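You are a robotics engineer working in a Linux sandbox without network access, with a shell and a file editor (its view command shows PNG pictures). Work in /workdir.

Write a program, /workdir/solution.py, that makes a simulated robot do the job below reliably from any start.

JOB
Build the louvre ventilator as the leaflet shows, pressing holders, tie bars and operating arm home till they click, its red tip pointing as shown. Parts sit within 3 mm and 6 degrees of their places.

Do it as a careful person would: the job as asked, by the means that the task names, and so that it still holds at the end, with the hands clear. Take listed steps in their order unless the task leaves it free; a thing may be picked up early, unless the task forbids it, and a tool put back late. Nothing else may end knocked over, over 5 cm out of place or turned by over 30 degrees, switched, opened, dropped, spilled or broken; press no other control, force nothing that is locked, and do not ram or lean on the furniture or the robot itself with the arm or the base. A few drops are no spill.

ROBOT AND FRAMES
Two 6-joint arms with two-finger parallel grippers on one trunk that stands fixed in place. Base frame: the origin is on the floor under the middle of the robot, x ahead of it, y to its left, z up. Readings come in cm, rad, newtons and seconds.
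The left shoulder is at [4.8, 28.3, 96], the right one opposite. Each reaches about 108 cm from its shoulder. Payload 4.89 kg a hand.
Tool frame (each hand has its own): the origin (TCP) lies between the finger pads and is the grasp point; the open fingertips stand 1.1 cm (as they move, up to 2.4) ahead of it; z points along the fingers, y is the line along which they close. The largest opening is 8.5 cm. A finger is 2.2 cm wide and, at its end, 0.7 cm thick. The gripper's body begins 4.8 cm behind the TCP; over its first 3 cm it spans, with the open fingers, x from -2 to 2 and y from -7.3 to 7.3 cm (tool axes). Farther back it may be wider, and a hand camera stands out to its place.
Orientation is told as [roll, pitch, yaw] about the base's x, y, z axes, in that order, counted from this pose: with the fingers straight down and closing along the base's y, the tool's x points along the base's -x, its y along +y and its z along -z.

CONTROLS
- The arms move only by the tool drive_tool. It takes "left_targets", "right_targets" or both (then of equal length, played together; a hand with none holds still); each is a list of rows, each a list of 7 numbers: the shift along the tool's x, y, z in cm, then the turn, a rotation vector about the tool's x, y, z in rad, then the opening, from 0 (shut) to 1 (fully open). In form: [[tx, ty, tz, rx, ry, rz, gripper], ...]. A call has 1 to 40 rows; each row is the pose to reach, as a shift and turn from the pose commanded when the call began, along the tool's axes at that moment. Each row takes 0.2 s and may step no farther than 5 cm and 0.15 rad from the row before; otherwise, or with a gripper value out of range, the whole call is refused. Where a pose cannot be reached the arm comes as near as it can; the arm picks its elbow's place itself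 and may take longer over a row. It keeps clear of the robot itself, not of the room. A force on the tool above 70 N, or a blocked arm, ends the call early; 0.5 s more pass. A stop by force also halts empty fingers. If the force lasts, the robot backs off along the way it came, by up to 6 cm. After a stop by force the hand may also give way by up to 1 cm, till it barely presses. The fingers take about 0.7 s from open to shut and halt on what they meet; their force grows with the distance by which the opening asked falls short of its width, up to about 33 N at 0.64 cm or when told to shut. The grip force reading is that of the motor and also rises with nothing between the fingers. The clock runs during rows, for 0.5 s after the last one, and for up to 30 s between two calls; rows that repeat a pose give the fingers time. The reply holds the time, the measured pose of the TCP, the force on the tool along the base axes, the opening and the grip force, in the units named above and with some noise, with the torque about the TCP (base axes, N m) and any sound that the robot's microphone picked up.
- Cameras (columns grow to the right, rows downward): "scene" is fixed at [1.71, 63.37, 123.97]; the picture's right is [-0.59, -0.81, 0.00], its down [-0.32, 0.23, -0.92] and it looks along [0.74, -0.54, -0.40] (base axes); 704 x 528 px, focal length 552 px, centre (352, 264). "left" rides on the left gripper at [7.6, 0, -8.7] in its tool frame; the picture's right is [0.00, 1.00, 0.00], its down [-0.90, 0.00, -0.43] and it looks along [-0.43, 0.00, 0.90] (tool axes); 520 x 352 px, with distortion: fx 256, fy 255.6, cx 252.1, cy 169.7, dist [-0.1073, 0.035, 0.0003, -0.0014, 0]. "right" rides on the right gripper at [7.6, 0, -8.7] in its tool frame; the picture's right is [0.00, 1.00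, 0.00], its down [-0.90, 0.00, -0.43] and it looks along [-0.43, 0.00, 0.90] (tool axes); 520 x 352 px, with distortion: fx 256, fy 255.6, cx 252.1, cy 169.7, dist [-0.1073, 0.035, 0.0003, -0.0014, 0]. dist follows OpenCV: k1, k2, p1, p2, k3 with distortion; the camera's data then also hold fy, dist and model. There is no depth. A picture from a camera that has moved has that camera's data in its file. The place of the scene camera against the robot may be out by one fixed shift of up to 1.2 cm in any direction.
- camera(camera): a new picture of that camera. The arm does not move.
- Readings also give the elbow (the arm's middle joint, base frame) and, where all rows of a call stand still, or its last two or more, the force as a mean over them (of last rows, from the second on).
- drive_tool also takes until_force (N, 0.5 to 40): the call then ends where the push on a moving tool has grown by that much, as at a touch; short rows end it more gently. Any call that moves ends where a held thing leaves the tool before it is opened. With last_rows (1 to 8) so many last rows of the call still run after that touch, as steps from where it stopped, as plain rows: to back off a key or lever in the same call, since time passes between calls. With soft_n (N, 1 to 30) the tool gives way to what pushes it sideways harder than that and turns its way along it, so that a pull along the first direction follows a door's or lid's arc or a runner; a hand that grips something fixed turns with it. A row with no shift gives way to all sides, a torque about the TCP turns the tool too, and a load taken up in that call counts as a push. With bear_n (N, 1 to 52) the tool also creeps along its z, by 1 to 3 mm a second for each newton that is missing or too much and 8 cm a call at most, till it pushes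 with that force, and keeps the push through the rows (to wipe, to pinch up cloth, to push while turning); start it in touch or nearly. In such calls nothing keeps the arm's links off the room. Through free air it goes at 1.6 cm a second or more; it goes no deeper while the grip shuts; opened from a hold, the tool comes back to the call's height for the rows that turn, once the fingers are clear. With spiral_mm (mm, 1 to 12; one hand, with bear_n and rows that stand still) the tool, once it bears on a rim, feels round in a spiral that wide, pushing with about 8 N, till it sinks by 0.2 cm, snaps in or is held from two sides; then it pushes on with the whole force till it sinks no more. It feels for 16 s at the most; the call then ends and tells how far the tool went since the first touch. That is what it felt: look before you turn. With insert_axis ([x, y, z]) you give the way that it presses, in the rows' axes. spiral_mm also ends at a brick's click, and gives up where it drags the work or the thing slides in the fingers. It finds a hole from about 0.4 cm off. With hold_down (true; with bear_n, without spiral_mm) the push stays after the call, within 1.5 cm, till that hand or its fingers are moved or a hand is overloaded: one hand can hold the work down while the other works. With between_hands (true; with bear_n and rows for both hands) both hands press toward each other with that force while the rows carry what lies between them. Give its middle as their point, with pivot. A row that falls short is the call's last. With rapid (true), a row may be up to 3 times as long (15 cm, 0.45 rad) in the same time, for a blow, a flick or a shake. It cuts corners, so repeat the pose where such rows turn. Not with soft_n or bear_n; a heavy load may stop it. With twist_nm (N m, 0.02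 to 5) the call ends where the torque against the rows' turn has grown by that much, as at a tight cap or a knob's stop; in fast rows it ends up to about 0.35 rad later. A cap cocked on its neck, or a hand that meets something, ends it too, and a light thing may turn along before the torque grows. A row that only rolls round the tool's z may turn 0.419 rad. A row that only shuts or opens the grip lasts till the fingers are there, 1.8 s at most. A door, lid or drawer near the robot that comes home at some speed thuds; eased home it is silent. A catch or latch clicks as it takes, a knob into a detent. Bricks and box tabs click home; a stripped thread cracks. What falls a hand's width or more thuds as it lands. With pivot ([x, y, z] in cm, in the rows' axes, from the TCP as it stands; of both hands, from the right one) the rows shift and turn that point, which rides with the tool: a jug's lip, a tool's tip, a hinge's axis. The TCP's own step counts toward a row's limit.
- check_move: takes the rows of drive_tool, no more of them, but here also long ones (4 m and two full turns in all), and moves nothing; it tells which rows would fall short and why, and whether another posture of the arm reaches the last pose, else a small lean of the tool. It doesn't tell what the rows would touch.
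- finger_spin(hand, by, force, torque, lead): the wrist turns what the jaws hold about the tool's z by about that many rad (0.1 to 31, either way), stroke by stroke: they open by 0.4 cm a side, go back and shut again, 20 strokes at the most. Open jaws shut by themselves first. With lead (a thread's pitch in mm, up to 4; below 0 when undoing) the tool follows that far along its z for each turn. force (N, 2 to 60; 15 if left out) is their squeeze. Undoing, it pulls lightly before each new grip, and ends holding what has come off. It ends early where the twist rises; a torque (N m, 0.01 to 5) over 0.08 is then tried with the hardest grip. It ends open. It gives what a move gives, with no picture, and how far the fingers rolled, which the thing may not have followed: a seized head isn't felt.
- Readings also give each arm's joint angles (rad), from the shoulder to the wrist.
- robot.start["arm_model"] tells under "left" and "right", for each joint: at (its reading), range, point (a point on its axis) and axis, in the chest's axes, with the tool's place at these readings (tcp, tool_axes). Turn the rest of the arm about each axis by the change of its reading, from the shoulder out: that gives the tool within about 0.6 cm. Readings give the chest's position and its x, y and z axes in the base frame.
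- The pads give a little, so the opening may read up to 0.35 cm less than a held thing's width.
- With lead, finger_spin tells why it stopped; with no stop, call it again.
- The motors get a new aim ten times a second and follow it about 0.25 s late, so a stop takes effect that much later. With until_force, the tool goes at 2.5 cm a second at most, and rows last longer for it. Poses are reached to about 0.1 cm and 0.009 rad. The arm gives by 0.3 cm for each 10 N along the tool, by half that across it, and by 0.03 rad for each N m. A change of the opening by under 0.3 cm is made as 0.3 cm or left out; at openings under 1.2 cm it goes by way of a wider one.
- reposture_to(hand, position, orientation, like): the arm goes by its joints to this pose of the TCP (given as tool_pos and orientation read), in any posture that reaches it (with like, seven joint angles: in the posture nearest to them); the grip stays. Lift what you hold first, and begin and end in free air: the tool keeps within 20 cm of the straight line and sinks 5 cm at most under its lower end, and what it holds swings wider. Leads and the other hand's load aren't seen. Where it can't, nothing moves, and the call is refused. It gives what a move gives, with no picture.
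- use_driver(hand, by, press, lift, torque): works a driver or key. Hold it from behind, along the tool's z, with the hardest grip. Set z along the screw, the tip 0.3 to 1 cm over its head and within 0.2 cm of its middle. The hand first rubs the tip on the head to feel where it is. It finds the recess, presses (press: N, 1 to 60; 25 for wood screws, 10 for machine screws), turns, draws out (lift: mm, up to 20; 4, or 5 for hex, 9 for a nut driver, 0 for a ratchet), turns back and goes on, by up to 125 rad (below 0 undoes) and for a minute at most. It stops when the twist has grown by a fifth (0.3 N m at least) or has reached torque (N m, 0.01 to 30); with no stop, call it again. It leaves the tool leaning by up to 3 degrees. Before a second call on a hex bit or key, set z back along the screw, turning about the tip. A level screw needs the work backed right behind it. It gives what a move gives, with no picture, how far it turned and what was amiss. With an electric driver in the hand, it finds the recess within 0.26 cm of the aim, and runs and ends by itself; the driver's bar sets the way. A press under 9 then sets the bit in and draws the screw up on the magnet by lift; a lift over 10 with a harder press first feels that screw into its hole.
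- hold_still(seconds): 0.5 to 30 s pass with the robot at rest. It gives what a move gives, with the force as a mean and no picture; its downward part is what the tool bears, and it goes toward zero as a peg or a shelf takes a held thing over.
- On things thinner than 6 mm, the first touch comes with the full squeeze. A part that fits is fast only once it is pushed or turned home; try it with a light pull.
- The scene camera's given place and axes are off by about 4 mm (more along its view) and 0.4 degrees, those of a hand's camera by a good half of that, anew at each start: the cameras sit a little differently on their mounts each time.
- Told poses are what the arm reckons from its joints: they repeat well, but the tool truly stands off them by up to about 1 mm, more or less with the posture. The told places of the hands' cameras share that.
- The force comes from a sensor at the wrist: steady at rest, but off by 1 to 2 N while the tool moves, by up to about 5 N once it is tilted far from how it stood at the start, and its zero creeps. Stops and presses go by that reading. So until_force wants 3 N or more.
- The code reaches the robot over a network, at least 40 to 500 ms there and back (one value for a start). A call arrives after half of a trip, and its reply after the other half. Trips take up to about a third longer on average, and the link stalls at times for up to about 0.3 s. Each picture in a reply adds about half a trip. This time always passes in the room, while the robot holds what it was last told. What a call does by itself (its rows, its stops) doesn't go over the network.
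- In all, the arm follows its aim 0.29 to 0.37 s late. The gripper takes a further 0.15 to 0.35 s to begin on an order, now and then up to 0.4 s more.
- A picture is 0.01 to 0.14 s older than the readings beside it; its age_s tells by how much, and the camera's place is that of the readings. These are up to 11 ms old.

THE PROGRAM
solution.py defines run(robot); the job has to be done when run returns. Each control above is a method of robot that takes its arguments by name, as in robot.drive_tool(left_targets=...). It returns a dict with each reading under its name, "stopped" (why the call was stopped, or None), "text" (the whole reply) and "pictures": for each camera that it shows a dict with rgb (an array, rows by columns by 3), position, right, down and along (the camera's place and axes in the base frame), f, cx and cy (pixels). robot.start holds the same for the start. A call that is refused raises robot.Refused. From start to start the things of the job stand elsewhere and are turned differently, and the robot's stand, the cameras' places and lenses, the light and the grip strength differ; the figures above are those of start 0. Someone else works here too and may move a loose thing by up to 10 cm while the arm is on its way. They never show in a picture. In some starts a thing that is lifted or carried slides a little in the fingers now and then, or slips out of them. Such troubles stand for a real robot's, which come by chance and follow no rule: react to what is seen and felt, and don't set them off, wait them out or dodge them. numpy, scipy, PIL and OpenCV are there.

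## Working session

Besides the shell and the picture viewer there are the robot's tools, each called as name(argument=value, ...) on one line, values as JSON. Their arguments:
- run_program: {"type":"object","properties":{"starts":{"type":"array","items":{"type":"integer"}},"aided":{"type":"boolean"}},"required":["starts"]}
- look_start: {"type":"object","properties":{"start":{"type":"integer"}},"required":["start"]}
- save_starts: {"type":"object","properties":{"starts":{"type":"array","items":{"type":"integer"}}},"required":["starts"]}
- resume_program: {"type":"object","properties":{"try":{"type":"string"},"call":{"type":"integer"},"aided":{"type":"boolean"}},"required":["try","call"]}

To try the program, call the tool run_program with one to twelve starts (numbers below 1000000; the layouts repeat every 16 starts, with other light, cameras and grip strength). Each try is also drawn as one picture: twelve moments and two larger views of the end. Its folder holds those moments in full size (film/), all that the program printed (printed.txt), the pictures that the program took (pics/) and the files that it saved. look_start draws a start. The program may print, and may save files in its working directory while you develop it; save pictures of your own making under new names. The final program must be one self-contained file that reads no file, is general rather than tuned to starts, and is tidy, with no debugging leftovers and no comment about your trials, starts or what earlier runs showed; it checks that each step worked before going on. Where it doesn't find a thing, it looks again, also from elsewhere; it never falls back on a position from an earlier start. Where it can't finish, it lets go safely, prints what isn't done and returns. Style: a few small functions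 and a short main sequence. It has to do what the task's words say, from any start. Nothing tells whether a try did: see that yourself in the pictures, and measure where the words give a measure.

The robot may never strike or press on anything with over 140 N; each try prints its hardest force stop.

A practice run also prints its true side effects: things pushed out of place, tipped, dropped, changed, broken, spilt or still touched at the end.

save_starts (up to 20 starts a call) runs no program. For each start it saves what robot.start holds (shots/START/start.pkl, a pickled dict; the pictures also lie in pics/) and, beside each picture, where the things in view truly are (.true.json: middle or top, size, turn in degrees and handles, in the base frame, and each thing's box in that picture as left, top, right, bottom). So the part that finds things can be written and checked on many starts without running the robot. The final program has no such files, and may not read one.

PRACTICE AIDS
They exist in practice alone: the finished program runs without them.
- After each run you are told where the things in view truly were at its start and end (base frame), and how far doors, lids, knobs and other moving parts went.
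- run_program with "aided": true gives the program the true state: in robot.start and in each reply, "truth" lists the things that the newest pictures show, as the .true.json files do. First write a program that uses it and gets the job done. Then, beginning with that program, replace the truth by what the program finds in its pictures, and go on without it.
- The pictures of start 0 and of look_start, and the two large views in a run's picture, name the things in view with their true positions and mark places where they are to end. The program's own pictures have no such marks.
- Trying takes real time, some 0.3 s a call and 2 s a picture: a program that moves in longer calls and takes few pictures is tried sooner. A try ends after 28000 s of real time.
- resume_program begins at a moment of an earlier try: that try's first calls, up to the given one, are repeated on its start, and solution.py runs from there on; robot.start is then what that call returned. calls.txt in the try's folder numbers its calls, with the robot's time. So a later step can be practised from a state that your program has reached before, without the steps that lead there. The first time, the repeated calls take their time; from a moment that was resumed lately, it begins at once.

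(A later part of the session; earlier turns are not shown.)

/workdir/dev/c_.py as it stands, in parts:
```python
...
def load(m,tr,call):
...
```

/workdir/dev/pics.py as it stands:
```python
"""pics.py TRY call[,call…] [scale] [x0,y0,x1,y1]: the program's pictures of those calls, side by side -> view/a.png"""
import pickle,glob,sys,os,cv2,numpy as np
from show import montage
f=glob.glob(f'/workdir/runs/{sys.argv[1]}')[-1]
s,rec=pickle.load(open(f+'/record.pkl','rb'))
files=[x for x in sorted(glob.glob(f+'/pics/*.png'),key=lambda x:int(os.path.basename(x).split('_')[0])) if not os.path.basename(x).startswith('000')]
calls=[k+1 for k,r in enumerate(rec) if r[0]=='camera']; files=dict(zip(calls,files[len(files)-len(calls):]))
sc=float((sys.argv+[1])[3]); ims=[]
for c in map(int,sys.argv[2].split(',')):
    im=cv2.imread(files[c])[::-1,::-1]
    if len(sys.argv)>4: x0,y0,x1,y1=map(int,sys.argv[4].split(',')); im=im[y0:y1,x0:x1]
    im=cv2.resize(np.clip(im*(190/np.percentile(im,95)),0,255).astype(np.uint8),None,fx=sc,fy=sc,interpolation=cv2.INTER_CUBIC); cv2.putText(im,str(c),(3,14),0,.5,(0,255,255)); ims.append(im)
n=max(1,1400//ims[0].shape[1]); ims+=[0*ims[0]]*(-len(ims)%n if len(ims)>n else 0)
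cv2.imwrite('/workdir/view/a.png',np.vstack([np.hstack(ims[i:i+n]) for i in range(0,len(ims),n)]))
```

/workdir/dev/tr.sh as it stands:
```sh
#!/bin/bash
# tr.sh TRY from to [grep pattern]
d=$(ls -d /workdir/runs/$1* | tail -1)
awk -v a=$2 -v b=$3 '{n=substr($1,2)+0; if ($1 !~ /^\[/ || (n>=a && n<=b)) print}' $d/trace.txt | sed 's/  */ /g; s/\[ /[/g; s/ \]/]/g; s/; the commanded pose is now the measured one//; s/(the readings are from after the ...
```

```bash
cd /workdir/dev && python pics.py 040_start55 1008,1011,1017,1019 1.3; cat ends.py ends2.py
```

```text
import sys, glob
from PIL import Image, ImageDraw
runs = sorted(glob.glob(f'/workdir/runs/{sys.argv[1]}_start*'))
tiles = []
for r in runs:
    f = sorted(glob.glob(r + '/film/*.png'))[-1]
    im = Image.open(f).convert('RGB')
    w, h = im.size
    im = im.crop((int(w*.15), int(h*.22), int(w*.85), int(h*.80))).resize((480, int(480*h*.58/(w*.7))), Image.LANCZOS)
    ImageDraw.Draw(im).text((4, 4), r.split('/')[-1], fill=(255, 0, 0))
    tiles.append(im)
w, h = tiles[0].size
sheet = Image.new('RGB', (3*w, h*((len(tiles)+2)//3)))
for k, t in enumerate(tiles):
    sheet.paste(t, (k % 3*w, k//3*h))
sheet.save(f'/workdir/view/ends_{sys.argv[1]}.png'); print(sheet.size)
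import sys, glob, os
from PIL import Image, ImageDraw
runs = sorted(glob.glob(f'/workdir/runs/{sys.argv[1]}_start*'))
tiles = []
for r in runs:
    fs = sorted(glob.glob(r + '/pics/*.png'), key=lambda f: int(os.path.basename(f).split('_')[0]))[-2:]
    for f in fs:
        im = Image.open(f).convert('RGB').resize((390, 264), Image.LANCZOS)
        ImageDraw.Draw(im).text((4, 4), r.split('/')[-1] + ' ' + os.path.basename(f), fill=(255, 255, 0))
        tiles.append(im)
w, h = tiles[0].size
sheet = Image.new('RGB', (4*w, h*((len(tiles)+3)//4)))
for k, t in enumerate(tiles):
    sheet.paste(t, (k % 4*w, k//4*h))
sheet.save(f'/workdir/view/ends2_{sys.argv[1]}.png'); print(sheet.size)
```

View /workdir/view/a.png

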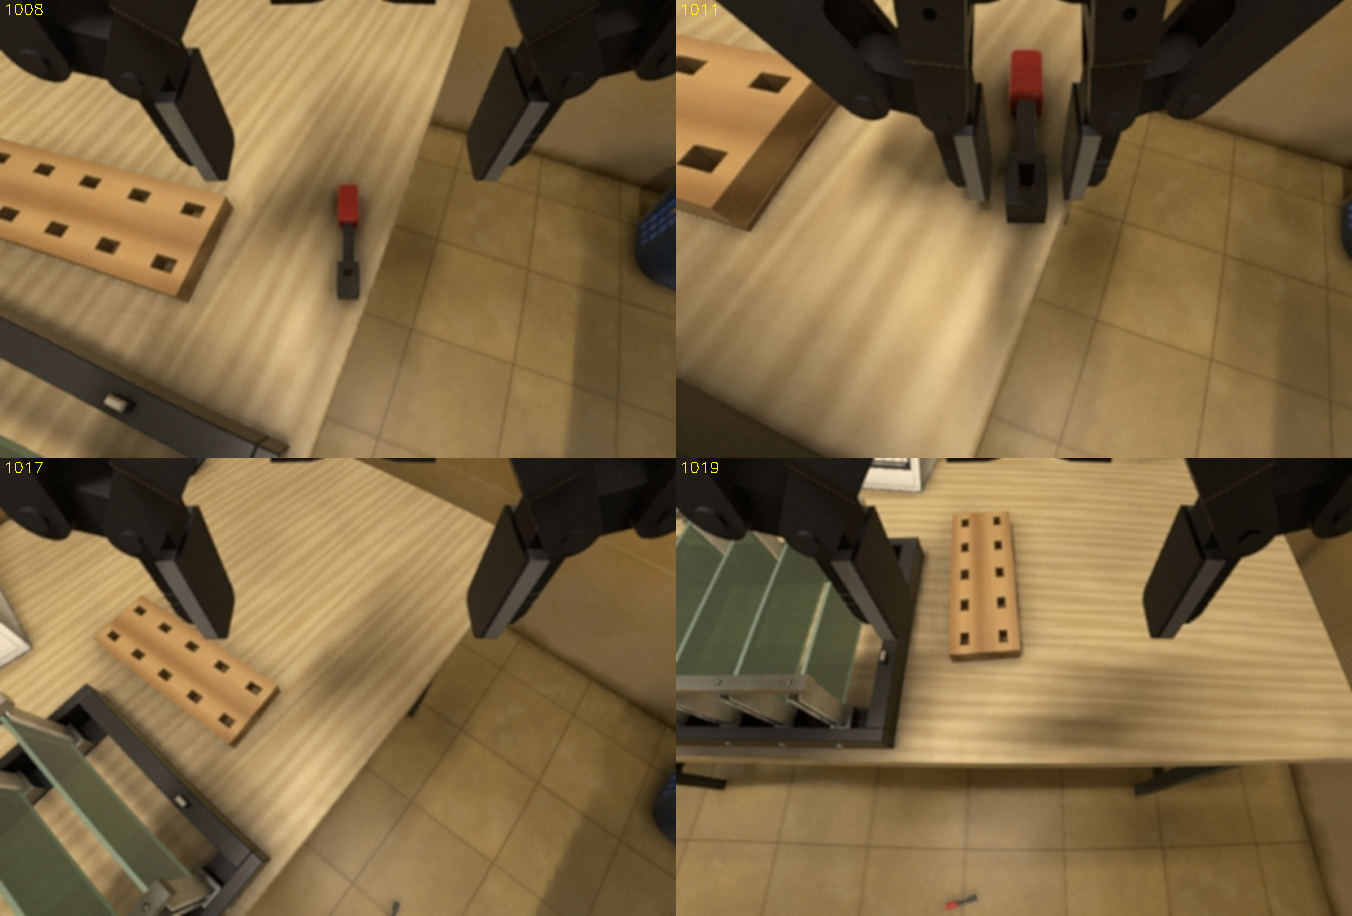

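```bash
cd /workdir && dev/tr.sh 040_start64 761 800 '.' 190 | grep -vE 'fit frame' | tail -42
```

```text
[768] drive l [58.96 -15.5 77.08 0.94 -0.8 63.03] miss [0.04 -0. -0.04] F [0. -0.3 0.8] [0.01 0.04 0.01] w 2.68 
[769] drive l [58.96 -15.5 77.08 0.84 -0.75 63.03] miss [0. 0. 0.] F [-0.5 -0.4 0.6] [0.02 -0.05 0.01] w 1.60 
[770] drive l [58.92 -15.48 90.18 1.07 -0.55 63.03] miss [-0.01 0. 0.03] F [-0.1 -0.1 0.] [-0.03 -0.01 0.] w 1.60 
[771] drive r [51.96 -52.05 106.06 0.4 -0.12 -0.23] miss [-0.04 -0.05 0.06] F [0.7 -0.4 0.] [0.06 0.08 0.01] w 8.52 
[772] drive l [71.23 1.66 101.9 -44.98 -0.21 0.4] miss [-0.06 0.06 -0.03] F [0.2 -2. 4.4] [0.59 -0.03 -0.08] w 1.60 
[773] drive r [64.8 -11.45 111.62 44.8 0.56 0.57] miss [0.03 0.07 -0.31] F [-0.8 -0.4 -0.6] [0.09 -0.05 -0.1] w 3.92 
[774] drive r [64.59 -1.98 102.37 44.69 0.2 0.11] miss [-0.09 -0.01 -0.02] F [-0.7 -0.6 0.5] [-0.01 -0.06 -0.05] w 3.92 
[775] drive r [64.73 -1.6 102.08 45.2 0.39 0.63] miss [0.05 0.01 0.04] F [-0.2 -1.1 0.4] [0.04 0.02 -0.01] w 3.92 
[776] drive r [64.74 -1.62 102.03 45.32 0.41 0.17] miss [0.01 -0.02 -0.05] F [-0.6 -0.2 0.] [0. 0.1 -0.15] w 1.64 
[777] drive l [71.25 1.67 101.94 -45.09 -0.64 0.4] miss [0.02 0.01 0.04] F [0.4 -1.8 5.1] [0.62 0.01 -0.08] w 3.88 
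[778] drive l [71.2 11.55 111.79 -44.98 0. -0.] miss [0.08 -0.03 -0.03] F [0.3 -1.6 4.8] [0.54 0. -0.08] w 3.88 
[779] drive l [51.92 51.9 105.84 0. -0.11 0.29] miss [-0.08 -0.1 -0.16] F [0.2 -0.8 0.9] [0.09 0.03 0.01] w 3.88 
[779] pass_over 0.1s
[779] take 0.2s
[780] drive r [72.14 -11.09 90.41 -0.11 -0.29 0.11] miss [0.07 0.01 0.09] F [0.4 -0.1 0.3] [-0.01 0.07 0.02] w 1.60 
[783] drive l [75.87 6.52 108.29 -26.18 0.65 -91.67] miss [-0.03 0.09 -0.03] F [-0.4 -0.4 2.9] [0.15 -0.06 -0.02] w 8.52 
[783] watcher True 0.1s
[784] drive r [72.15 -11.06 90.3 0.11 0.17 0.11] miss [0.05 0.01 -0.02] F [0.8 -0.2 0.4] [-0.01 0.11 0.02] w 1.60 
[786] fit operating arm p2/2 n204 s0.52 w0.32 [72.03 -11.01 87.32 0.11 0.02 0.11] d [-0.06 0.05 0.19 0. -0.15 -0.] 
[786] fit operating arm p2/2 n204 s0.55 w0.37 [72.08 -11.04 86.94 0.12 -2.91 0.11] d [-0.01 0.01 -0.19 0.01 -3.08 -0.01] 
[786] measure_hold 0.22784953185427698 0.1s
[786] line_up 0.4s
[787] drive r [72.16 -8.13 82.89 0.12 0.17 -0.4] miss [-0.02 0.03 -0.04] F [0.4 -0.4 0.1] [0.04 0.04 0.02] w 1.60 
[788] drive r [72.17 -8.18 82.26 0.12 0.17 -0.4] miss [-0.01 -0.02 0.03] F [0.6 0.2 0.3] [-0.06 0.1 0.04] w 1.60 
[789] drive r [72.2 -8.12 81.98 -0.17 0.29 -0.] miss [0.02 0.04 0.4] F [-3.2 -0.3 9.] [0.09 0.19 0.01] w 1.60 
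[789] feel_in 0.0s
[790] drive r [72.1 -11.17 89.74 -0.29 0.11 0.] miss [-0.08 -0.01 -0.39] F [0.6 0.4 -0.2] [-0.06 0.08 0.01] w 1.60 
[792] fit operating arm p2/2 n201 s0.53 w0.34 [71.94 -11.13 86.75 -0.29 -0.1 0.] d [-0.04 0.01 -0.02 0. -0.06 0.] 
[792] fit operating arm p2/2 n201 s0.53 w0.34 [71.94 -11.13 86.74 -0.29 -0.15 0.] d [-0.04 0.01 -0.02 0. -0.11 0.] 
[792] measure_hold 0.042901452790356356 0.1s
[792] line_up 0.4s
[793] drive r [72.36 -8.11 82.9 0.11 -0.12 -0.52] miss [0.05 0.02 -0.04] F [0.6 -0.5 0.6] [0.03 0.07 0.05] w 1.60 
[794] drive r [72.31 -8.22 82.29 0.29 0.29 -0.] miss [-0. -0.09 0.05] F [-0.1 0. 0.6] [-0.01 -0.03 0.04] w 1.60 
[795] drive r [72.33 -8.07 81.98 -0.11 0.52 0.] miss [0.02 0.06 0.39] F [-2. -1.7 9.1] [0.02 0.14 0.02] w 1.60 
[795] feel_in 0.0s
[796] drive r [72.16 -11.07 89.73 -0.29 0.06 -0.52] miss [-0.05 0.06 -0.41] F [0.6 -0.6 0.] [0.07 0.1 0.03] w 1.60 
[798] fit operating arm p2/2 n196 s0.53 w0.33 [71.99 -11.01 86.74 -0.29 -0.04 -0.52] d [-0.01 0.02 -0. 0. 0.12 -0.] 
[798] fit operating arm p2/2 n196 s0.53 w0.32 [71.99 -11.01 86.74 -0.29 -0.01 -0.52] d [-0.01 0.02 -0. 0. 0.15 -0.] 
[798] measure_hold 0.02712280561154996 0.1s
[798] line_up 0.4s
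[799] drive r [72.12 -8.21 82.97 0.11 -0.11 -0.11] miss [0. -0.06 0.03] F [0.8 -0.3 0.7] [0.03 0.12 0.02] w 1.60 
[800] drive r [72.16 -8.12 82.24 0.11 -0.11 -0.11] miss [0.04 0.03 -0.] F [0.5 0. 0.2] [0. 0.04 0.01] w 1.60 
```

```bash
cd /workdir/dev && cat > lean2_.py <<'EOF'
import glob,re,sys,numpy as np,collections
R=collections.defaultdict(list)
for f in sorted(glob.glob('/workdir/runs/040*/trace.txt')):
    g=collections.defaultdict(dict)
    for l in open(f):
        p=l.split()
        if len(p)>2 and p[1]=='EXP': g[p[0],int(p[2][6:]),int(p[3])][p[4]]=np.array(p[5:],float)
    for (c,h,n),d in g.items():
        if n==5:
            for k in ('0.4','0.65','0.85'):
                R[k,h].append(np.r_[d[k][:2],d[k][2:]-d['all'][2:]])
for k in ('0.4','0.65','0.85'):
    for h in range(1,11):
        r=np.array(R[k,h]); print(k,h,len(r),'n %.0f/%.0f w %.2f/%.2f'%(r[:,0].mean(),r[:,0].min(),r[:,1].mean(),r[:,1].min()),'roll %.2f+-%.2f max %.2f  pitch %.2f+-%.2f max %.2f'%(r[:,2].mean(),r[:,2].std(),abs(r[:,2]).max(),r[:,3].mean(),r[:,3].std(),abs(r[:,3]).max()))
    r=np.vstack([R[k,h] for h in range(1,11)]); print('ALL',k,np.sqrt((r[:,2:]**2).mean(0)).round(3),np.percentile(np.hypot(*r[:,2:].T),[90,99]).round(2))
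EOF
python lean2_.py; for d in ../runs/040*; do echo $(basename $d) nudges $(grep -cE '\] +nudge' $d/trace.txt) feel $(grep -c 'feel_in' $d/trace.txt); done; for d in ../runs/039*; do echo $(basename $d) feel $(grep -c 'feel_in' $d/trace.txt); done | tr '\n' ' '
```

```text
0.4 1 15 n 224/178 w 0.65/0.55 roll -0.08+-0.12 max 0.42  pitch 0.11+-0.16 max 0.49
0.4 2 15 n 220/197 w 0.65/0.54 roll -0.02+-0.09 max 0.23  pitch 0.01+-0.19 max 0.46
0.4 3 15 n 241/190 w 0.63/0.56 roll -0.01+-0.10 max 0.20  pitch -0.02+-0.13 max 0.33
0.4 4 15 n 218/194 w 0.61/0.50 roll -0.01+-0.09 max 0.18  pitch -0.02+-0.17 max 0.53
0.4 5 15 n 229/209 w 0.59/0.48 roll 0.02+-0.14 max 0.35  pitch 0.06+-0.12 max 0.26
0.4 6 13 n 249/179 w 0.67/0.61 roll -0.03+-0.14 max 0.29  pitch 0.05+-0.12 max 0.33
0.4 7 13 n 251/232 w 0.65/0.56 roll -0.03+-0.08 max 0.17  pitch -0.02+-0.13 max 0.33
0.4 8 13 n 155/135 w 0.59/0.42 roll -0.01+-0.15 max 0.27  pitch 0.44+-0.78 max 2.14
0.4 9 13 n 251/228 w 0.67/0.56 roll 0.06+-0.12 max 0.30  pitch 0.02+-0.13 max 0.34
0.4 10 13 n 261/206 w 0.61/0.47 roll 0.29+-0.75 max 1.53  pitch -0.05+-0.27 max 0.72
ALL 0.4 [0.273 0.319] [0.39 1.81]
0.65 1 15 n 195/144 w 0.65/0.59 roll 0.02+-0.07 max 0.14  pitch -0.00+-0.08 max 0.16
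0.65 2 15 n 235/198 w 0.64/0.54 roll 0.03+-0.09 max 0.22  pitch -0.03+-0.08 max 0.19
0.65 3 15 n 276/249 w 0.61/0.51 roll 0.00+-0.09 max 0.16  pitch 0.06+-0.08 max 0.19
0.65 4 15 n 228/218 w 0.62/0.49 roll 0.00+-0.06 max 0.12  pitch 0.01+-0.07 max 0.16
0.65 5 15 n 169/144 w 0.60/0.45 roll 0.20+-0.39 max 1.58  pitch 0.19+-0.40 max 1.47
0.65 6 13 n 236/204 w 0.70/0.63 roll 0.05+-0.07 max 0.17  pitch -0.02+-0.06 max 0.13
0.65 7 13 n 298/261 w 0.67/0.58 roll 0.07+-0.07 max 0.19  pitch -0.01+-0.07 max 0.12
0.65 8 13 n 343/321 w 0.64/0.56 roll 0.07+-0.08 max 0.24  pitch -0.02+-0.13 max 0.38
0.65 9 13 n 299/254 w 0.65/0.58 roll 0.02+-0.06 max 0.13  pitch -0.03+-0.09 max 0.22
0.65 10 13 n 245/202 w 0.67/0.58 roll 0.07+-0.08 max 0.24  pitch -0.03+-0.07 max 0.15
ALL 0.65 [0.167 0.168] [0.2  0.74]
0.85 1 15 n 184/134 w 0.68/0.62 roll 0.02+-0.04 max 0.10  pitch -0.03+-0.16 max 0.41
0.85 2 15 n 221/210 w 0.64/0.55 roll -0.00+-0.07 max 0.17  pitch -0.01+-0.11 max 0.27
0.85 3 15 n 277/253 w 0.65/0.55 roll 0.01+-0.06 max 0.13  pitch -0.07+-0.10 max 0.28
0.85 4 15 n 223/214 w 0.64/0.53 roll 0.00+-0.06 max 0.13  pitch -0.01+-0.12 max 0.38
0.85 5 15 n 161/134 w 0.64/0.55 roll -0.03+-0.08 max 0.20  pitch -0.07+-0.15 max 0.29
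0.85 6 13 n 233/194 w 0.72/0.64 roll 0.01+-0.07 max 0.18  pitch -0.00+-0.10 max 0.18
0.85 7 13 n 317/310 w 0.66/0.62 roll -0.02+-0.09 max 0.17  pitch 0.03+-0.08 max 0.22
0.85 8 13 n 337/307 w 0.69/0.64 roll -0.02+-0.08 max 0.17  pitch -0.03+-0.06 max 0.12
0.85 9 13 n 317/308 w 0.67/0.64 roll -0.05+-0.07 max 0.14  pitch 0.03+-0.07 max 0.16
0.85 10 13 n 240/201 w 0.69/0.62 roll -0.03+-0.06 max 0.14  pitch 0.00+-0.08 max 0.17
ALL 0.85 [0.074 0.116] [0.21 0.35]
040_start43 nudges 2 feel 20
040_start55 nudges 5 feel 19
040_start58 nudges 2 feel 18
040_start59 nudges 1 feel 18
040_start63 nudges 5 feel 18
040_start64 nudges 2 feel 28
040_start66 nudges 0 feel 18
040_start68 nudges 0 feel 18
040_start69 nudges 0 feel 18
040_start70 nudges 3 feel 20
039_start43 feel 18 039_start55 feel 28 039_start58 feel 19 039_start59 feel 18 039_start60 feel 18 039_start61 feel 18 039_start62 feel 18 039_start63 feel 19 039_start64 feel 18 039_start65 feel 18 039_start66 feel 18 039_start67 feel 18 
```

```bash
cd /workdir && for s in 63 66 69; do echo == $s; grep -E 'choose|locate operating|seen_seated|!! (take|drive)|FILLED operating' runs/040_start$s/trace.txt | tail -9 | sed 's/  */ /g' | cut -c1-170; done; echo; dev/tr.sh 040_start55 763 1006 '!! (take|drive|fill)|TEXT|choose|locate|seen_seated|FILLED|press_home|is_seated|pass_over|set_down|lay_aside' 150 | head -30
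```

```text
== 63
[841] !! drive Moved the operating arm has slipped out of the fingers
[848] seen_seated False [ 75.67 -20.21 87.03 -0.19 0.39 92.59] 3.7s
[848] locate operating arm True [ 74.35 -20.73 74.88 -23.74 84.86 105.79] 6.3s
[848] choose ('right', array([ 74.35, -20.73, 74.88, -23.74, 84.86, 105.79]), 'hold', array([0. , 0. , 3.15, 0. , 0. , 0. ]), 0.0, 'left', array([ 73.08, -13.7 , 77.41, -
[854] !! take Moved the operating arm is in the way of the fingers
[863] seen_seated False [ 74.35 -20.7 74.88 -24.67 84.59 106.41] 3.6s
[863] locate operating arm True [ 75.15 -20.5 74.12 0.7 -2.96 105.5 ] 6.7s
[863] choose ('right', array([ 75.15, -20.5 , 74.12, 0.7 , -2.96, 105.5 ]), 'hold', array([0. , 0. , 3.15, 0. , 0. , 0. ]), 0.0) 0.0s
[898] FILLED operating arm [77.85 -7.84 77.78 0. -0.37 0.11] t 2033
== 66
[594] choose ('right', array([ 77.6 , -37.71, 74. , 0. , 0. , 177.64]), 'hold', array([ 3.9 , 0. , 2.82, 0. , 24. , 180. ]), 3.1) 0.2s
[656] choose ('right', array([ 84.5 , -43.2 , 74. , 0. , 0. , 175.12]), 'hold', array([ 3.35, 0. , 2.59, 0. , 0. , 180. ]), 3.1) 0.2s
[688] choose ('right', array([ 66.2 , -23.19, 74. , 0. , 0. , -112.04]), 'hold', array([0. , 0. , 3.15, 0. , 0. , 0. ]), 0.0) 0.0s
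[698] !! drive Moved the operating arm has slipped out of the fingers
[698] !! take Moved the operating arm has slipped out of the fingers
[704] seen_seated False [ 66.27 -23.27 86.98 -0.09 -0.21 -112.47] 3.5s
[704] locate operating arm True [ 66.18 -23.56 73.84 -1.29 -0.93 -112.58] 7.2s
[704] choose ('right', array([ 66.18, -23.56, 73.84, -1.29, -0.93, -112.58]), 'hold', array([0. , 0. , 3.15, 0. , 0. , 0. ]), 0.0) 0.0s
[740] FILLED operating arm [ 71.96 -17.94 77.63 -0.01 -0.67 -0.66] t 1506
== 69
[634] choose ('right', array([ 89.57, -49.22, 74. , 0. , 0. , 143.3 ]), 'hold', array([ 3.9 , 0. , 2.82, 0. , 24. , 180. ]), 3.1) 0.2s
[694] choose ('right', array([ 96.38, -36.14, 73.93, 0.3 , -0.01, 174.85]), 'hold', array([ 3.63, 0. , 2.76, 0. , 12. , 180. ]), 3.1) 0.2s
[727] choose ('right', array([ 61.83, -24.89, 74. , 0. , 0. , -72. ]), 'hold', array([0. , 0. , 3.15, 0. , 0. , 0. ]), 0.0) 0.0s
[736] !! drive Moved the operating arm has slipped out of the fingers
[736] !! take Moved the operating arm has slipped out of the fingers
[743] seen_seated False [ 61.82 -24.96 81.98 -0.05 -0.02 -71.79] 3.6s
[743] locate operating arm True [ 62.11 -24.39 74.01 -0.58 -0.03 -75.17] 0.5s
[743] choose ('right', array([ 62.11, -24.39, 74.01, -0.58, -0.03, -75.17]), 'hold', array([0. , 0. , 3.15, 0. , 0. , 0. ]), 0.0) 0.0s
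[778] FILLED operating arm [ 71.92 -17.93 77.72 -0.01 -0.38 -1.37] t 1501

[763] TEXT heard: thud
[763] !! drive Moved the tie bar has slipped out of the fingers
[763] !! fill Moved the tie bar has slipped out of the fingers
[769] seen_seated False [86.42 -29.43 87.31 -1.34 0.6 -15.79] 0.2s
[769] locate tie bar True [85.24 -35.89 74.78 -88.93 2.55 178.39] 57.0s
[797] choose ('right', array([66.37, -0.1 , 74.6 , 0.03, 0.44, 0.14]), 'hold', array([0. , 0. , 8.9, 0. , -28. , 0.]), 0.0) 0.0s
[813] choose ('left', array([85.24, -35.89, 74.78, -88.93, 2.55, 178.39]), 'hold', array([-3.35, 0. , 2.59, 0. , 0. , 180.]), 0.0, 'right', array([71.
[830] pass_over 0.1s
[915] press_home 0.3s
[918] is_seated True 0.0s
[918] choose ('right', array([66.31, -0.08, 84.44, -0.1 , -0. , 90.13]), 'hold', array([-3.35, 0. , 2.59, 0. , 0. , 0.]), 0.0) 0.3s
[935] set_down 0.2s
[935] lay_aside 0.9s
[935] !! fill Trouble the near tie bar goes in without a click; it may be upside down
[963] choose ('left', array([86.53, -27.94, 77.1 , 179.51, 13.31, 4.24]), 'hold', array([2.56, 0. , 2.77, -0. , -36. , 180.]), 0.0, 'right', array([75
[983] pass_over 0.3s
[999] TEXT heard: snap
[1005] is_seated True 0.0s
[1005] FILLED near tie bar [66.37 -0.11 84.48 -0.13 -0. 90.21] t 2029
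[1005] choose ('right', array([63.68, -30.36, 74. , 0. , 0. , -69.72]), 'hold', array([0. , 0. , 3.15, 0. , 0. , 0.]), 0.0) 0.0s
```

```bash
cd /workdir && dev/tr.sh 040_start63 842 864 'drive|choose|fit operating arm p[13]/[13] n[0-9]* s0.[6-9]|!!' 250 | tail -32; cd dev; python pics.py 040_start63 844,846,848,852 1.3
```

```text
[843] drive r [73.84 -14.6 101.13 2.05 1.93 -51.39] miss [0.07 0.03 0.01] F [0.3 -0.9 -0.2] [0.14 0.05 0.] w 8.52 
[845] drive r [72.68 -16.89 101.1 0.01 2.69 -0.23] miss [-0.02 -0.05 -0.02] F [0.5 0.3 -0.2] [-0.02 0.09 0.02] w 8.52 
[847] drive r [74.79 -19.55 101.16 -2.62 0.62 74.37] miss [0.02 0.01 0.04] F [-0.1 -0.5 -0.2] [0.07 0. 0.] w 8.52 
[848] fit operating arm p3/3 n426 s0.74 w0.69 [75.15 -20.51 74.13 1. -2.02 105.62] d [-0.08 -0.13 0.13 1.07 -1.99 -3.57] 
[848] fit operating arm p3/3 n384 s0.76 w0.70 [74.35 -20.73 74.88 -23.74 84.86 105.79] d [-0.15 -0.11 0.09 0.86 -1.71 -3.4] 
[848] fit operating arm p3/3 n414 s0.68 w0.55 [75.14 -20.66 74.82 -4.93 -3.92 105.06] d [0.07 0.08 -0.23 2.41 -1.91 -1.13] 
[848] fit operating arm p3/3 n375 s0.71 w0.62 [74.32 -20.8 75.56 -27.68 83.83 105.3] d [0.02 0.06 -0.27 2.21 -1.18 -0.98] 
[848] fit operating arm p3/3 n404 s0.62 w0.48 [74.23 -20.72 76.55 -32.72 81.52 104.9] d [0.06 -0.04 -0.31 2.44 -1.73 0.34] 
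[848] choose ('right', array([74.35, -20.73, 74.88, -23.74, 84.86, 105.79]), 'hold', array([0. , 0. , 3.15, 0. , 0. , 0.]), 0.0, 'left', array([73.08, -13.7 , 77.41, -23.32, -8.33, 104.91])) 0.1s
[849] drive r [52.1 -52.1 105.96 -0.06 0.11 0.17] miss [0.1 -0.1 -0.04] F [0.4 0.6 -0.3] [-0.08 0.1 0.] w 8.52 
[851] drive l [73.14 -13.71 89.82 -23.6 -8.45 104.79] miss [0.06 -0.01 0.14] F [0.5 1.1 -0.7] [-0.21 0.11 -0.04] w 8.52 
[852] fit operating arm p1/1 n81 s0.75 w0.75 [74.35 -20.7 74.88 -24.67 84.59 106.41] d [0. 0.03 0. -0.02 -0.01 0.62] 
[853] drive l [73.01 -13.73 89.85 -23.44 -8.9 105.88] miss [-0. -0.04 0.03] F [0.1 0.5 -0.7] [-0.11 0.06 -0.01] w 2.73 
[854] drive l [73. -13.66 79.03 -22.8 -8.25 105.48] miss [-0.01 0.03 1.12] F [0.4 -0.6 -1.1] [-0.09 0.07 -0.02] w 2.73 stopped in row 4 (left hand): the force on the tool changed by as much as was asked; the commanded pose now lies on the row's line,
[854] !! take Moved the operating arm is in the way of the fingers
[854] !! fill Moved the operating arm is in the way of the fingers
[855] drive l [72.99 -13.58 90.2 -23.03 -8.29 105.42] miss [-0.01 0.08 0.01] F [0.6 0.3 -0.9] [-0.11 0.11 -0.03] w 2.73 
[857] drive l [52.01 51.95 106.03 0.17 0.11 -0.06] miss [0.01 -0.05 0.03] F [0.5 0.2 0.1] [-0.03 0.11 0.02] w 2.73 
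[858] drive r [72.34 -14.96 101.1 2.04 1.48 -51.51] miss [-0.05 0.08 -0.02] F [0.1 -0.7 -0.1] [0.09 0.04 -0.01] w 8.52 
[860] drive r [71.33 -17.3 101.12 0.01 2.52 -0.17] miss [0. -0.05 -0.] F [0.8 0.1 0.2] [-0.01 0.13 0.01] w 8.52 
[862] drive r [73.42 -20.03 101.08 -2.48 0.91 74.83] miss [0.03 -0.06 -0.04] F [0.3 -0.1 0.3] [0.03 0.06 0.] w 8.52 
[863] fit operating arm p3/3 n440 s0.71 w0.64 [75.15 -20.5 74.12 0.7 -2.96 105.5] d [-0.1 -0.07 0.12 0.79 -2.94 -3.68] 
[863] fit operating arm p3/3 n407 s0.71 w0.64 [74.34 -20.73 74.86 -23.78 83.66 105.65] d [-0.18 -0.04 0.07 0.51 -3.01 -3.52] 
[863] fit operating arm p3/3 n432 s0.68 w0.55 [75.11 -20.64 74.69 -4.35 -4.73 104.67] d [0.02 0.16 -0.36 3.01 -2.75 -1.41] 
[863] fit operating arm p3/3 n392 s0.69 w0.62 [74.27 -20.79 75.41 -26.45 83.01 104.74] d [-0.05 0.13 -0.41 2.71 -2.25 -1.4] 
[863] choose ('right', array([75.15, -20.5 , 74.12, 0.7 , -2.96, 105.5]), 'hold', array([0. , 0. , 3.15, 0. , 0. , 0.]), 0.0) 0.0s
[864] drive r [75.01 -20.52 89.53 0.69 -3.02 105.08] miss [0.02 0.02 0.07] F [0.6 -0.8 0.2] [0.11 0.11 0.04] w 8.52 
```

View /workdir/view/a.png

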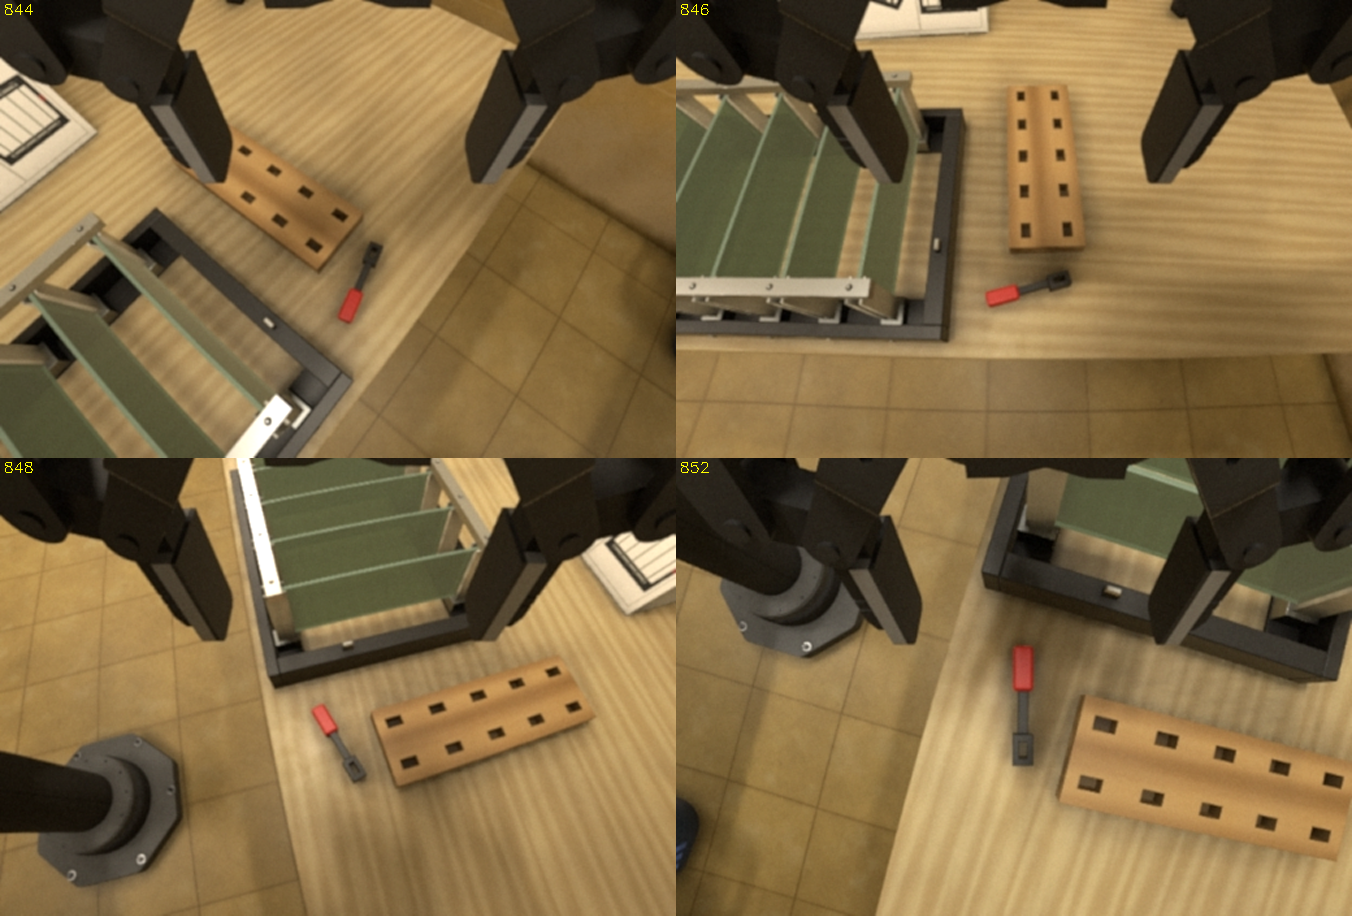

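```bash
cd /workdir && for x in 64:746 64:761 64:867 66:704 69:743; do s=${x%:*}; c=${x#*:}; echo == $x; dev/tr.sh 040_start$s $c $c 'fit operating arm p[23]/3 n[0-9]* s0.[5-9]' 120 | sort -k7,7r | head -5; done; echo; dev/tr.sh 040_start55 769 769 'fit tie bar p[23]/3 n[0-9]* s0.[6-9]' 120 | sort -k7,7r | head -6; cd dev; python - <<'EOF'
import pickle
st,rec=pickle.load(open('/workdir/runs/040_start63/record.pkl','rb'))
print(rec[853][2]['text'][:1500]); print(rec[853][1])
EOF
cat replay.py | head -60
```

```text
== 64:746
[746] fit operating arm p3/3 n445 s0.70 w0.62 [58.39 -14.08 74.32 -3.86 -1.02 78.87] d [-0.09 0. -0.72 3.59 -2.45 -0.81]
[746] fit operating arm p3/3 n446 s0.70 w0.62 [58.44 -14.01 73.98 -0.34 -1.55 79.28] d [-0.16 0.12 -0.02 -0.31 -1.55 -2.
[746] fit operating arm p3/3 n409 s0.67 w0.58 [57.63 -13.87 74.72 17.14 87.73 79.19] d [-0.2 0.15 -0.07 0.38 -0.69 -2.7]
[746] fit operating arm p3/3 n405 s0.66 w0.55 [57.6 -13.9 75.18 13.86 88.91 79.11] d [-0.14 -0.05 -0.65 3.46 -0.67 -0.74
[746] fit operating arm p3/3 n436 s0.51 w0.44 [57.18 -13.56 76.65 11.35 87.05 74.68] d [-0.19 0.07 -0.2 -0.38 -2.38 -3.5
== 64:761
[761] fit operating arm p3/3 n431 s0.65 w0.60 [55.36 -21.11 74.74 41.66 79.5 62.93] d [-0.04 0.11 -0.05 0.91 -0.76 1.51]
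[761] fit operating arm p3/3 n461 s0.64 w0.59 [56.08 -21.49 73.96 -0.63 -1.35 62.82] d [0. 0.1 -0.04 -0.65 -1.34 1.41] 
[761] fit operating arm p3/3 n444 s0.60 w0.52 [56.03 -21.55 74.41 -4.52 0.4 62.63] d [0.02 0.15 -0.64 2.32 -3. -3.74] 
[761] fit operating arm p3/3 n399 s0.59 w0.52 [55.32 -21.11 75.19 38.95 81.03 62.4] d [-0.02 0.18 -0.63 3.33 -1.71 -4.13
== 64:867
[867] fit operating arm p3/3 n427 s0.66 w0.64 [77.9 -19.48 76.96 -87.5 21.53 166.19] d [-0.07 0.04 0.07 -0.1 0.06 -0.49]
[867] fit operating arm p3/3 n463 s0.59 w0.58 [78.07 -18.73 76.22 0.03 0.14 166.62] d [-0.08 0.03 0.12 0.03 0.14 -0.06] 
[867] fit operating arm p3/3 n408 s0.51 w0.41 [71.73 -16.42 76.87 87.46 -21.59 -13.85] d [-0.04 0.03 -0.02 0.08 -0.06 -0
== 66:704
[704] fit operating arm p3/3 n432 s0.73 w0.70 [66.18 -23.56 73.84 -1.29 -0.93 -112.58] d [0.16 -0.25 -0.16 -1.31 -0.91 1
[704] fit operating arm p3/3 n404 s0.70 w0.67 [66.89 -23.85 74.62 -37.72 -82.68 -113.66] d [0.16 -0.21 -0.17 -1.95 -0.09
[704] fit operating arm p3/3 n428 s0.68 w0.64 [66.13 -23.52 74.08 2.18 -1.94 -111.88] d [0.52 -0.33 -0.96 -4.88 0.68 -4.
[704] fit operating arm p3/3 n389 s0.61 w0.59 [66.77 -23.79 75.13 -32.54 -84.36 -112.5] d [0.45 -0.26 -0.69 -4.6 1.22 -5
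[704] fit operating arm p3/3 n443 s0.54 w0.46 [65.76 -23.42 75.64 12.82 -7.21 -108.73] d [0. -0.08 -0.45 -1.66 -2.2 0.84
== 69:743
[743] fit operating arm p3/3 n438 s0.79 w0.74 [62.11 -24.39 74.01 -0.58 -0.03 -75.17] d [0.2 0.19 0.01 -0.58 -0.04 -1.77
[743] fit operating arm p3/3 n414 s0.73 w0.71 [62.86 -24.18 74.72 21.48 -85.51 -75.54] d [0.21 0.17 -0.07 -1.16 1.58 -2.

[769] fit tie bar p2/3 n34 s0.81 w0.65 [76.93 -2.15 77.32 0.36 -4.24 176.41] d [0.6 -0.44 0.02 0.64 0.35 -1.64] 
[769] fit tie bar p3/3 n390 s0.76 w0.64 [85.24 -35.89 74.78 -88.93 2.55 178.39] d [0.17 -0.07 0.08 1.03 0.03 0.01] ERR [
[769] fit tie bar p3/3 n388 s0.72 w0.62 [85.32 -34.9 74.94 89.3 -1.48 -1.63] d [-0.15 -0.08 -0.36 -0.72 -0.94 0.04] ERR 
[769] fit tie bar p3/3 n340 s0.66 w0.42 [81.77 -34.8 74.87 89.53 -2.75 -1.66] d [2.29 0.01 0.17 -0.43 -0.19 -1.66] 
[769] fit tie bar p2/3 n33 s0.62 w0.45 [76.35 -11.22 78.66 -3.72 -18.49 167.99] d [-0.33 -0.4 -0.14 0.15 -0.23 1.17] 
t: 1923.3
left_tool_pos: [73.0, -13.66, 79.03]
left_orientation: [-0.033, 0.422, 1.841]
left_force: [0.4, -0.6, -1.1]
left_moment: [-0.09, 0.07, -0.02]
left_gripper_width: 2.73
left_finger_force: 0.0
left_joint angles: [0.459, 0.981, 0.0, 1.175, 2.471, 1.283, 2.353]
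left_elbow: [37.4, 25.71, 119.58]
right_tool_pos: [52.12, -52.09, 105.95]
right_orientation: [-0.001, 0.002, 0.003]
right_force: [0.7, 0.0, 0.3]
right_moment: [0.03, 0.13, 0.0]
right_gripper_width: 8.52
right_finger_force: 0.1
right_joint angles: [-0.503, -0.072, 0.0, 1.854, 1.782, 1.573, -0.506]
right_elbow: [3.68, -39.92, 138.4]
left joints allow a turn about the tool's z of: [5.411, -0.698]
chest position: [-0.01, -0.01, 95.99]
chest axes: [[1.0, 0.0, 0.0], [0.0, 1.0, 0.0001], [0.0, -0.0001, 1.0]]
stopped in row 4 (left hand): the force on the tool changed by as much as was asked; the commanded pose now lies on the row's line, as far along as the tool got
{'left_targets': [[-1.2716640982343819, 0.09805182381032296, 2.693790220899807, -0.0014273779247100248, -0.001555140805838638, 0.0019231363022589871, np.float64(0.31764705882352945)], [-2.5433281964687637, 0.19610364762064592, 5.387580441799599, -0.0028547558494200474, -0.003110281611677288, 0.0038462726045179873, np.float64(0.31764705882352945)], [-3.8149922947031456, 0.29415547143095466, 8.081370662699406, -0.00428213377413007, -0.004665422417515872, 0.005769408906776922, np.float64(0.31764705882352945)], [-5.0819434763609905, 0.39746569626699113, 10.798752067791455, -0.004282133774130048, -0.004665422417515869, 0.005769408906776947, np.float64(0.31764705882352945)], [-5.0819434763609905, 0.39746569626699113, 10.798752067791455, -0.004282133774130048, -0.004665422417515869, 0.005769408906776947, np.float64(0.31764705882352945)], [-5.0819434763609905, 0.39746569626699113, 10.798752067791455, -0.004282133774130048, -0.004665422417515869, 0.005769408906776947, np.float64(0.31764705882352945)]], 'until_force': 6}
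"""replay.py TRY: runs the try's own solution.py (or traced.py) against its recorded replies"""
import pickle,glob,sys,os,re,cv2,numpy as np,importlib.util
class Done(BaseException): pass
class Replay:
    replay=True
    class Refused(Exception): pass
    def __init__(s,folder,stop=None):
        s.start,s.rec=pickle.load(open(folder+'/record.pkl','rb')); s.k=0; s.stop=stop
        s.files=[f for f in sorted(glob.glob(folder+'/pics/*.png'),key=lambda f:int(os.path.basename(f).split('_')[0])) if not os.path.basename(f).startswith('000')]
        n=sum(r[0]=='camera' for r in s.rec); s.files=s.files[len(s.files)-n:]; s.p=0
    def __getattr__(s,name):
        def call(**kw):
            if s.k>=len(s.rec) or s.k==s.stop: raise Done
            n,k,r=s.rec[s.k]; s.k+=1
            if n!=name: print('DESYNC',s.k,n,name); raise Done
            r=dict(r)
            if name=='camera':
                r['pictures']={c:dict(v,rgb=cv2.imread(s.files[s.p])[...,::-1].copy()) for c,v in r['pictures'].items()}; s.p+=1
            return r
        return call
def folder(name): return glob.glob(f'/workdir/runs/{name}*')[-1]
def module(path):
    spec=importlib.util.spec_from_file_location('sol',path); m=importlib.util.module_from_spec(spec); spec.loader.exec_module(m); return m
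def replay(name,hook=None,own=True,stop=None,prepare=None):
    f=folder(name); m=module(f+'/solution.py' if own else '/workdir/dev/traced.py')
    if not own: m._RESUME=module(f+'/solution.py')._RESUME
    if hook: m._HOOKS.append(lambda *a: hook(m,*a))
    if prepare: prepare(m)
    os.chdir('/tmp')
    try: m.run(Replay(f,None if stop is None else stop-(m._RESUME[1] if getattr(m,"_RESUME",0) else 0)))
    except Done: pass
    return m
def draw(pic,things,scene=(),scale=2,around=None,half=(110,80)):
    rgb=pic.rgb*(170/np.percentile(pic.rgb,92))
    im=cv2.resize(np.clip(rgb,0,255).astype(np.uint8),None,fx=scale,fy=scale,interpolation=cv2.INTER_CUBIC)
    for t in things:
        X=t.outline; v=pic.shows(X,{*things,*scene})
        for a in pic.project(X[v]): cv2.circle(im,tuple(np.round((a+.5)*scale-.5).astype(int).tolist()),1,(0,255,0),-1)
    if around is not None:
        c=np.clip(pic.project(np.array([around]))[0],half,(520-half[0],352-half[1])).astype(int)
        im=im[(c[1]-half[1])*scale:(c[1]+half[1])*scale,(c[0]-half[0])*scale:(c[0]+half[0])*scale]
    return im[::-1,::-1].copy()
if __name__=='__main__':
    # replay.py TRY shape call[,call..] [scale]: draws the last fit of that shape at these calls
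    from show import montage
    calls=list(map(int,sys.argv[3].split(','))); scale=int(sys.argv[4]) if len(sys.argv)>4 else 3; ims={}
    def hook(m,fit,thing,pictures,scene,members):
        if m._STATE['n'] in calls and thing.shape.name.startswith(sys.argv[2]):
            old=thing.local; thing.put(fit.pose,thing.base)
            ims[m._STATE['n']]=[draw(p,[thing,*members],scene,scale,thing.middle if scale>1 else None,(330//scale,240//scale)) for p in pictures][:4]
            thing.local=old
    replay(sys.argv[1],hook,stop=max(calls))
    montage([i for v in ims.values() for i in v],2,1,'/workdir/view/a.png')
```

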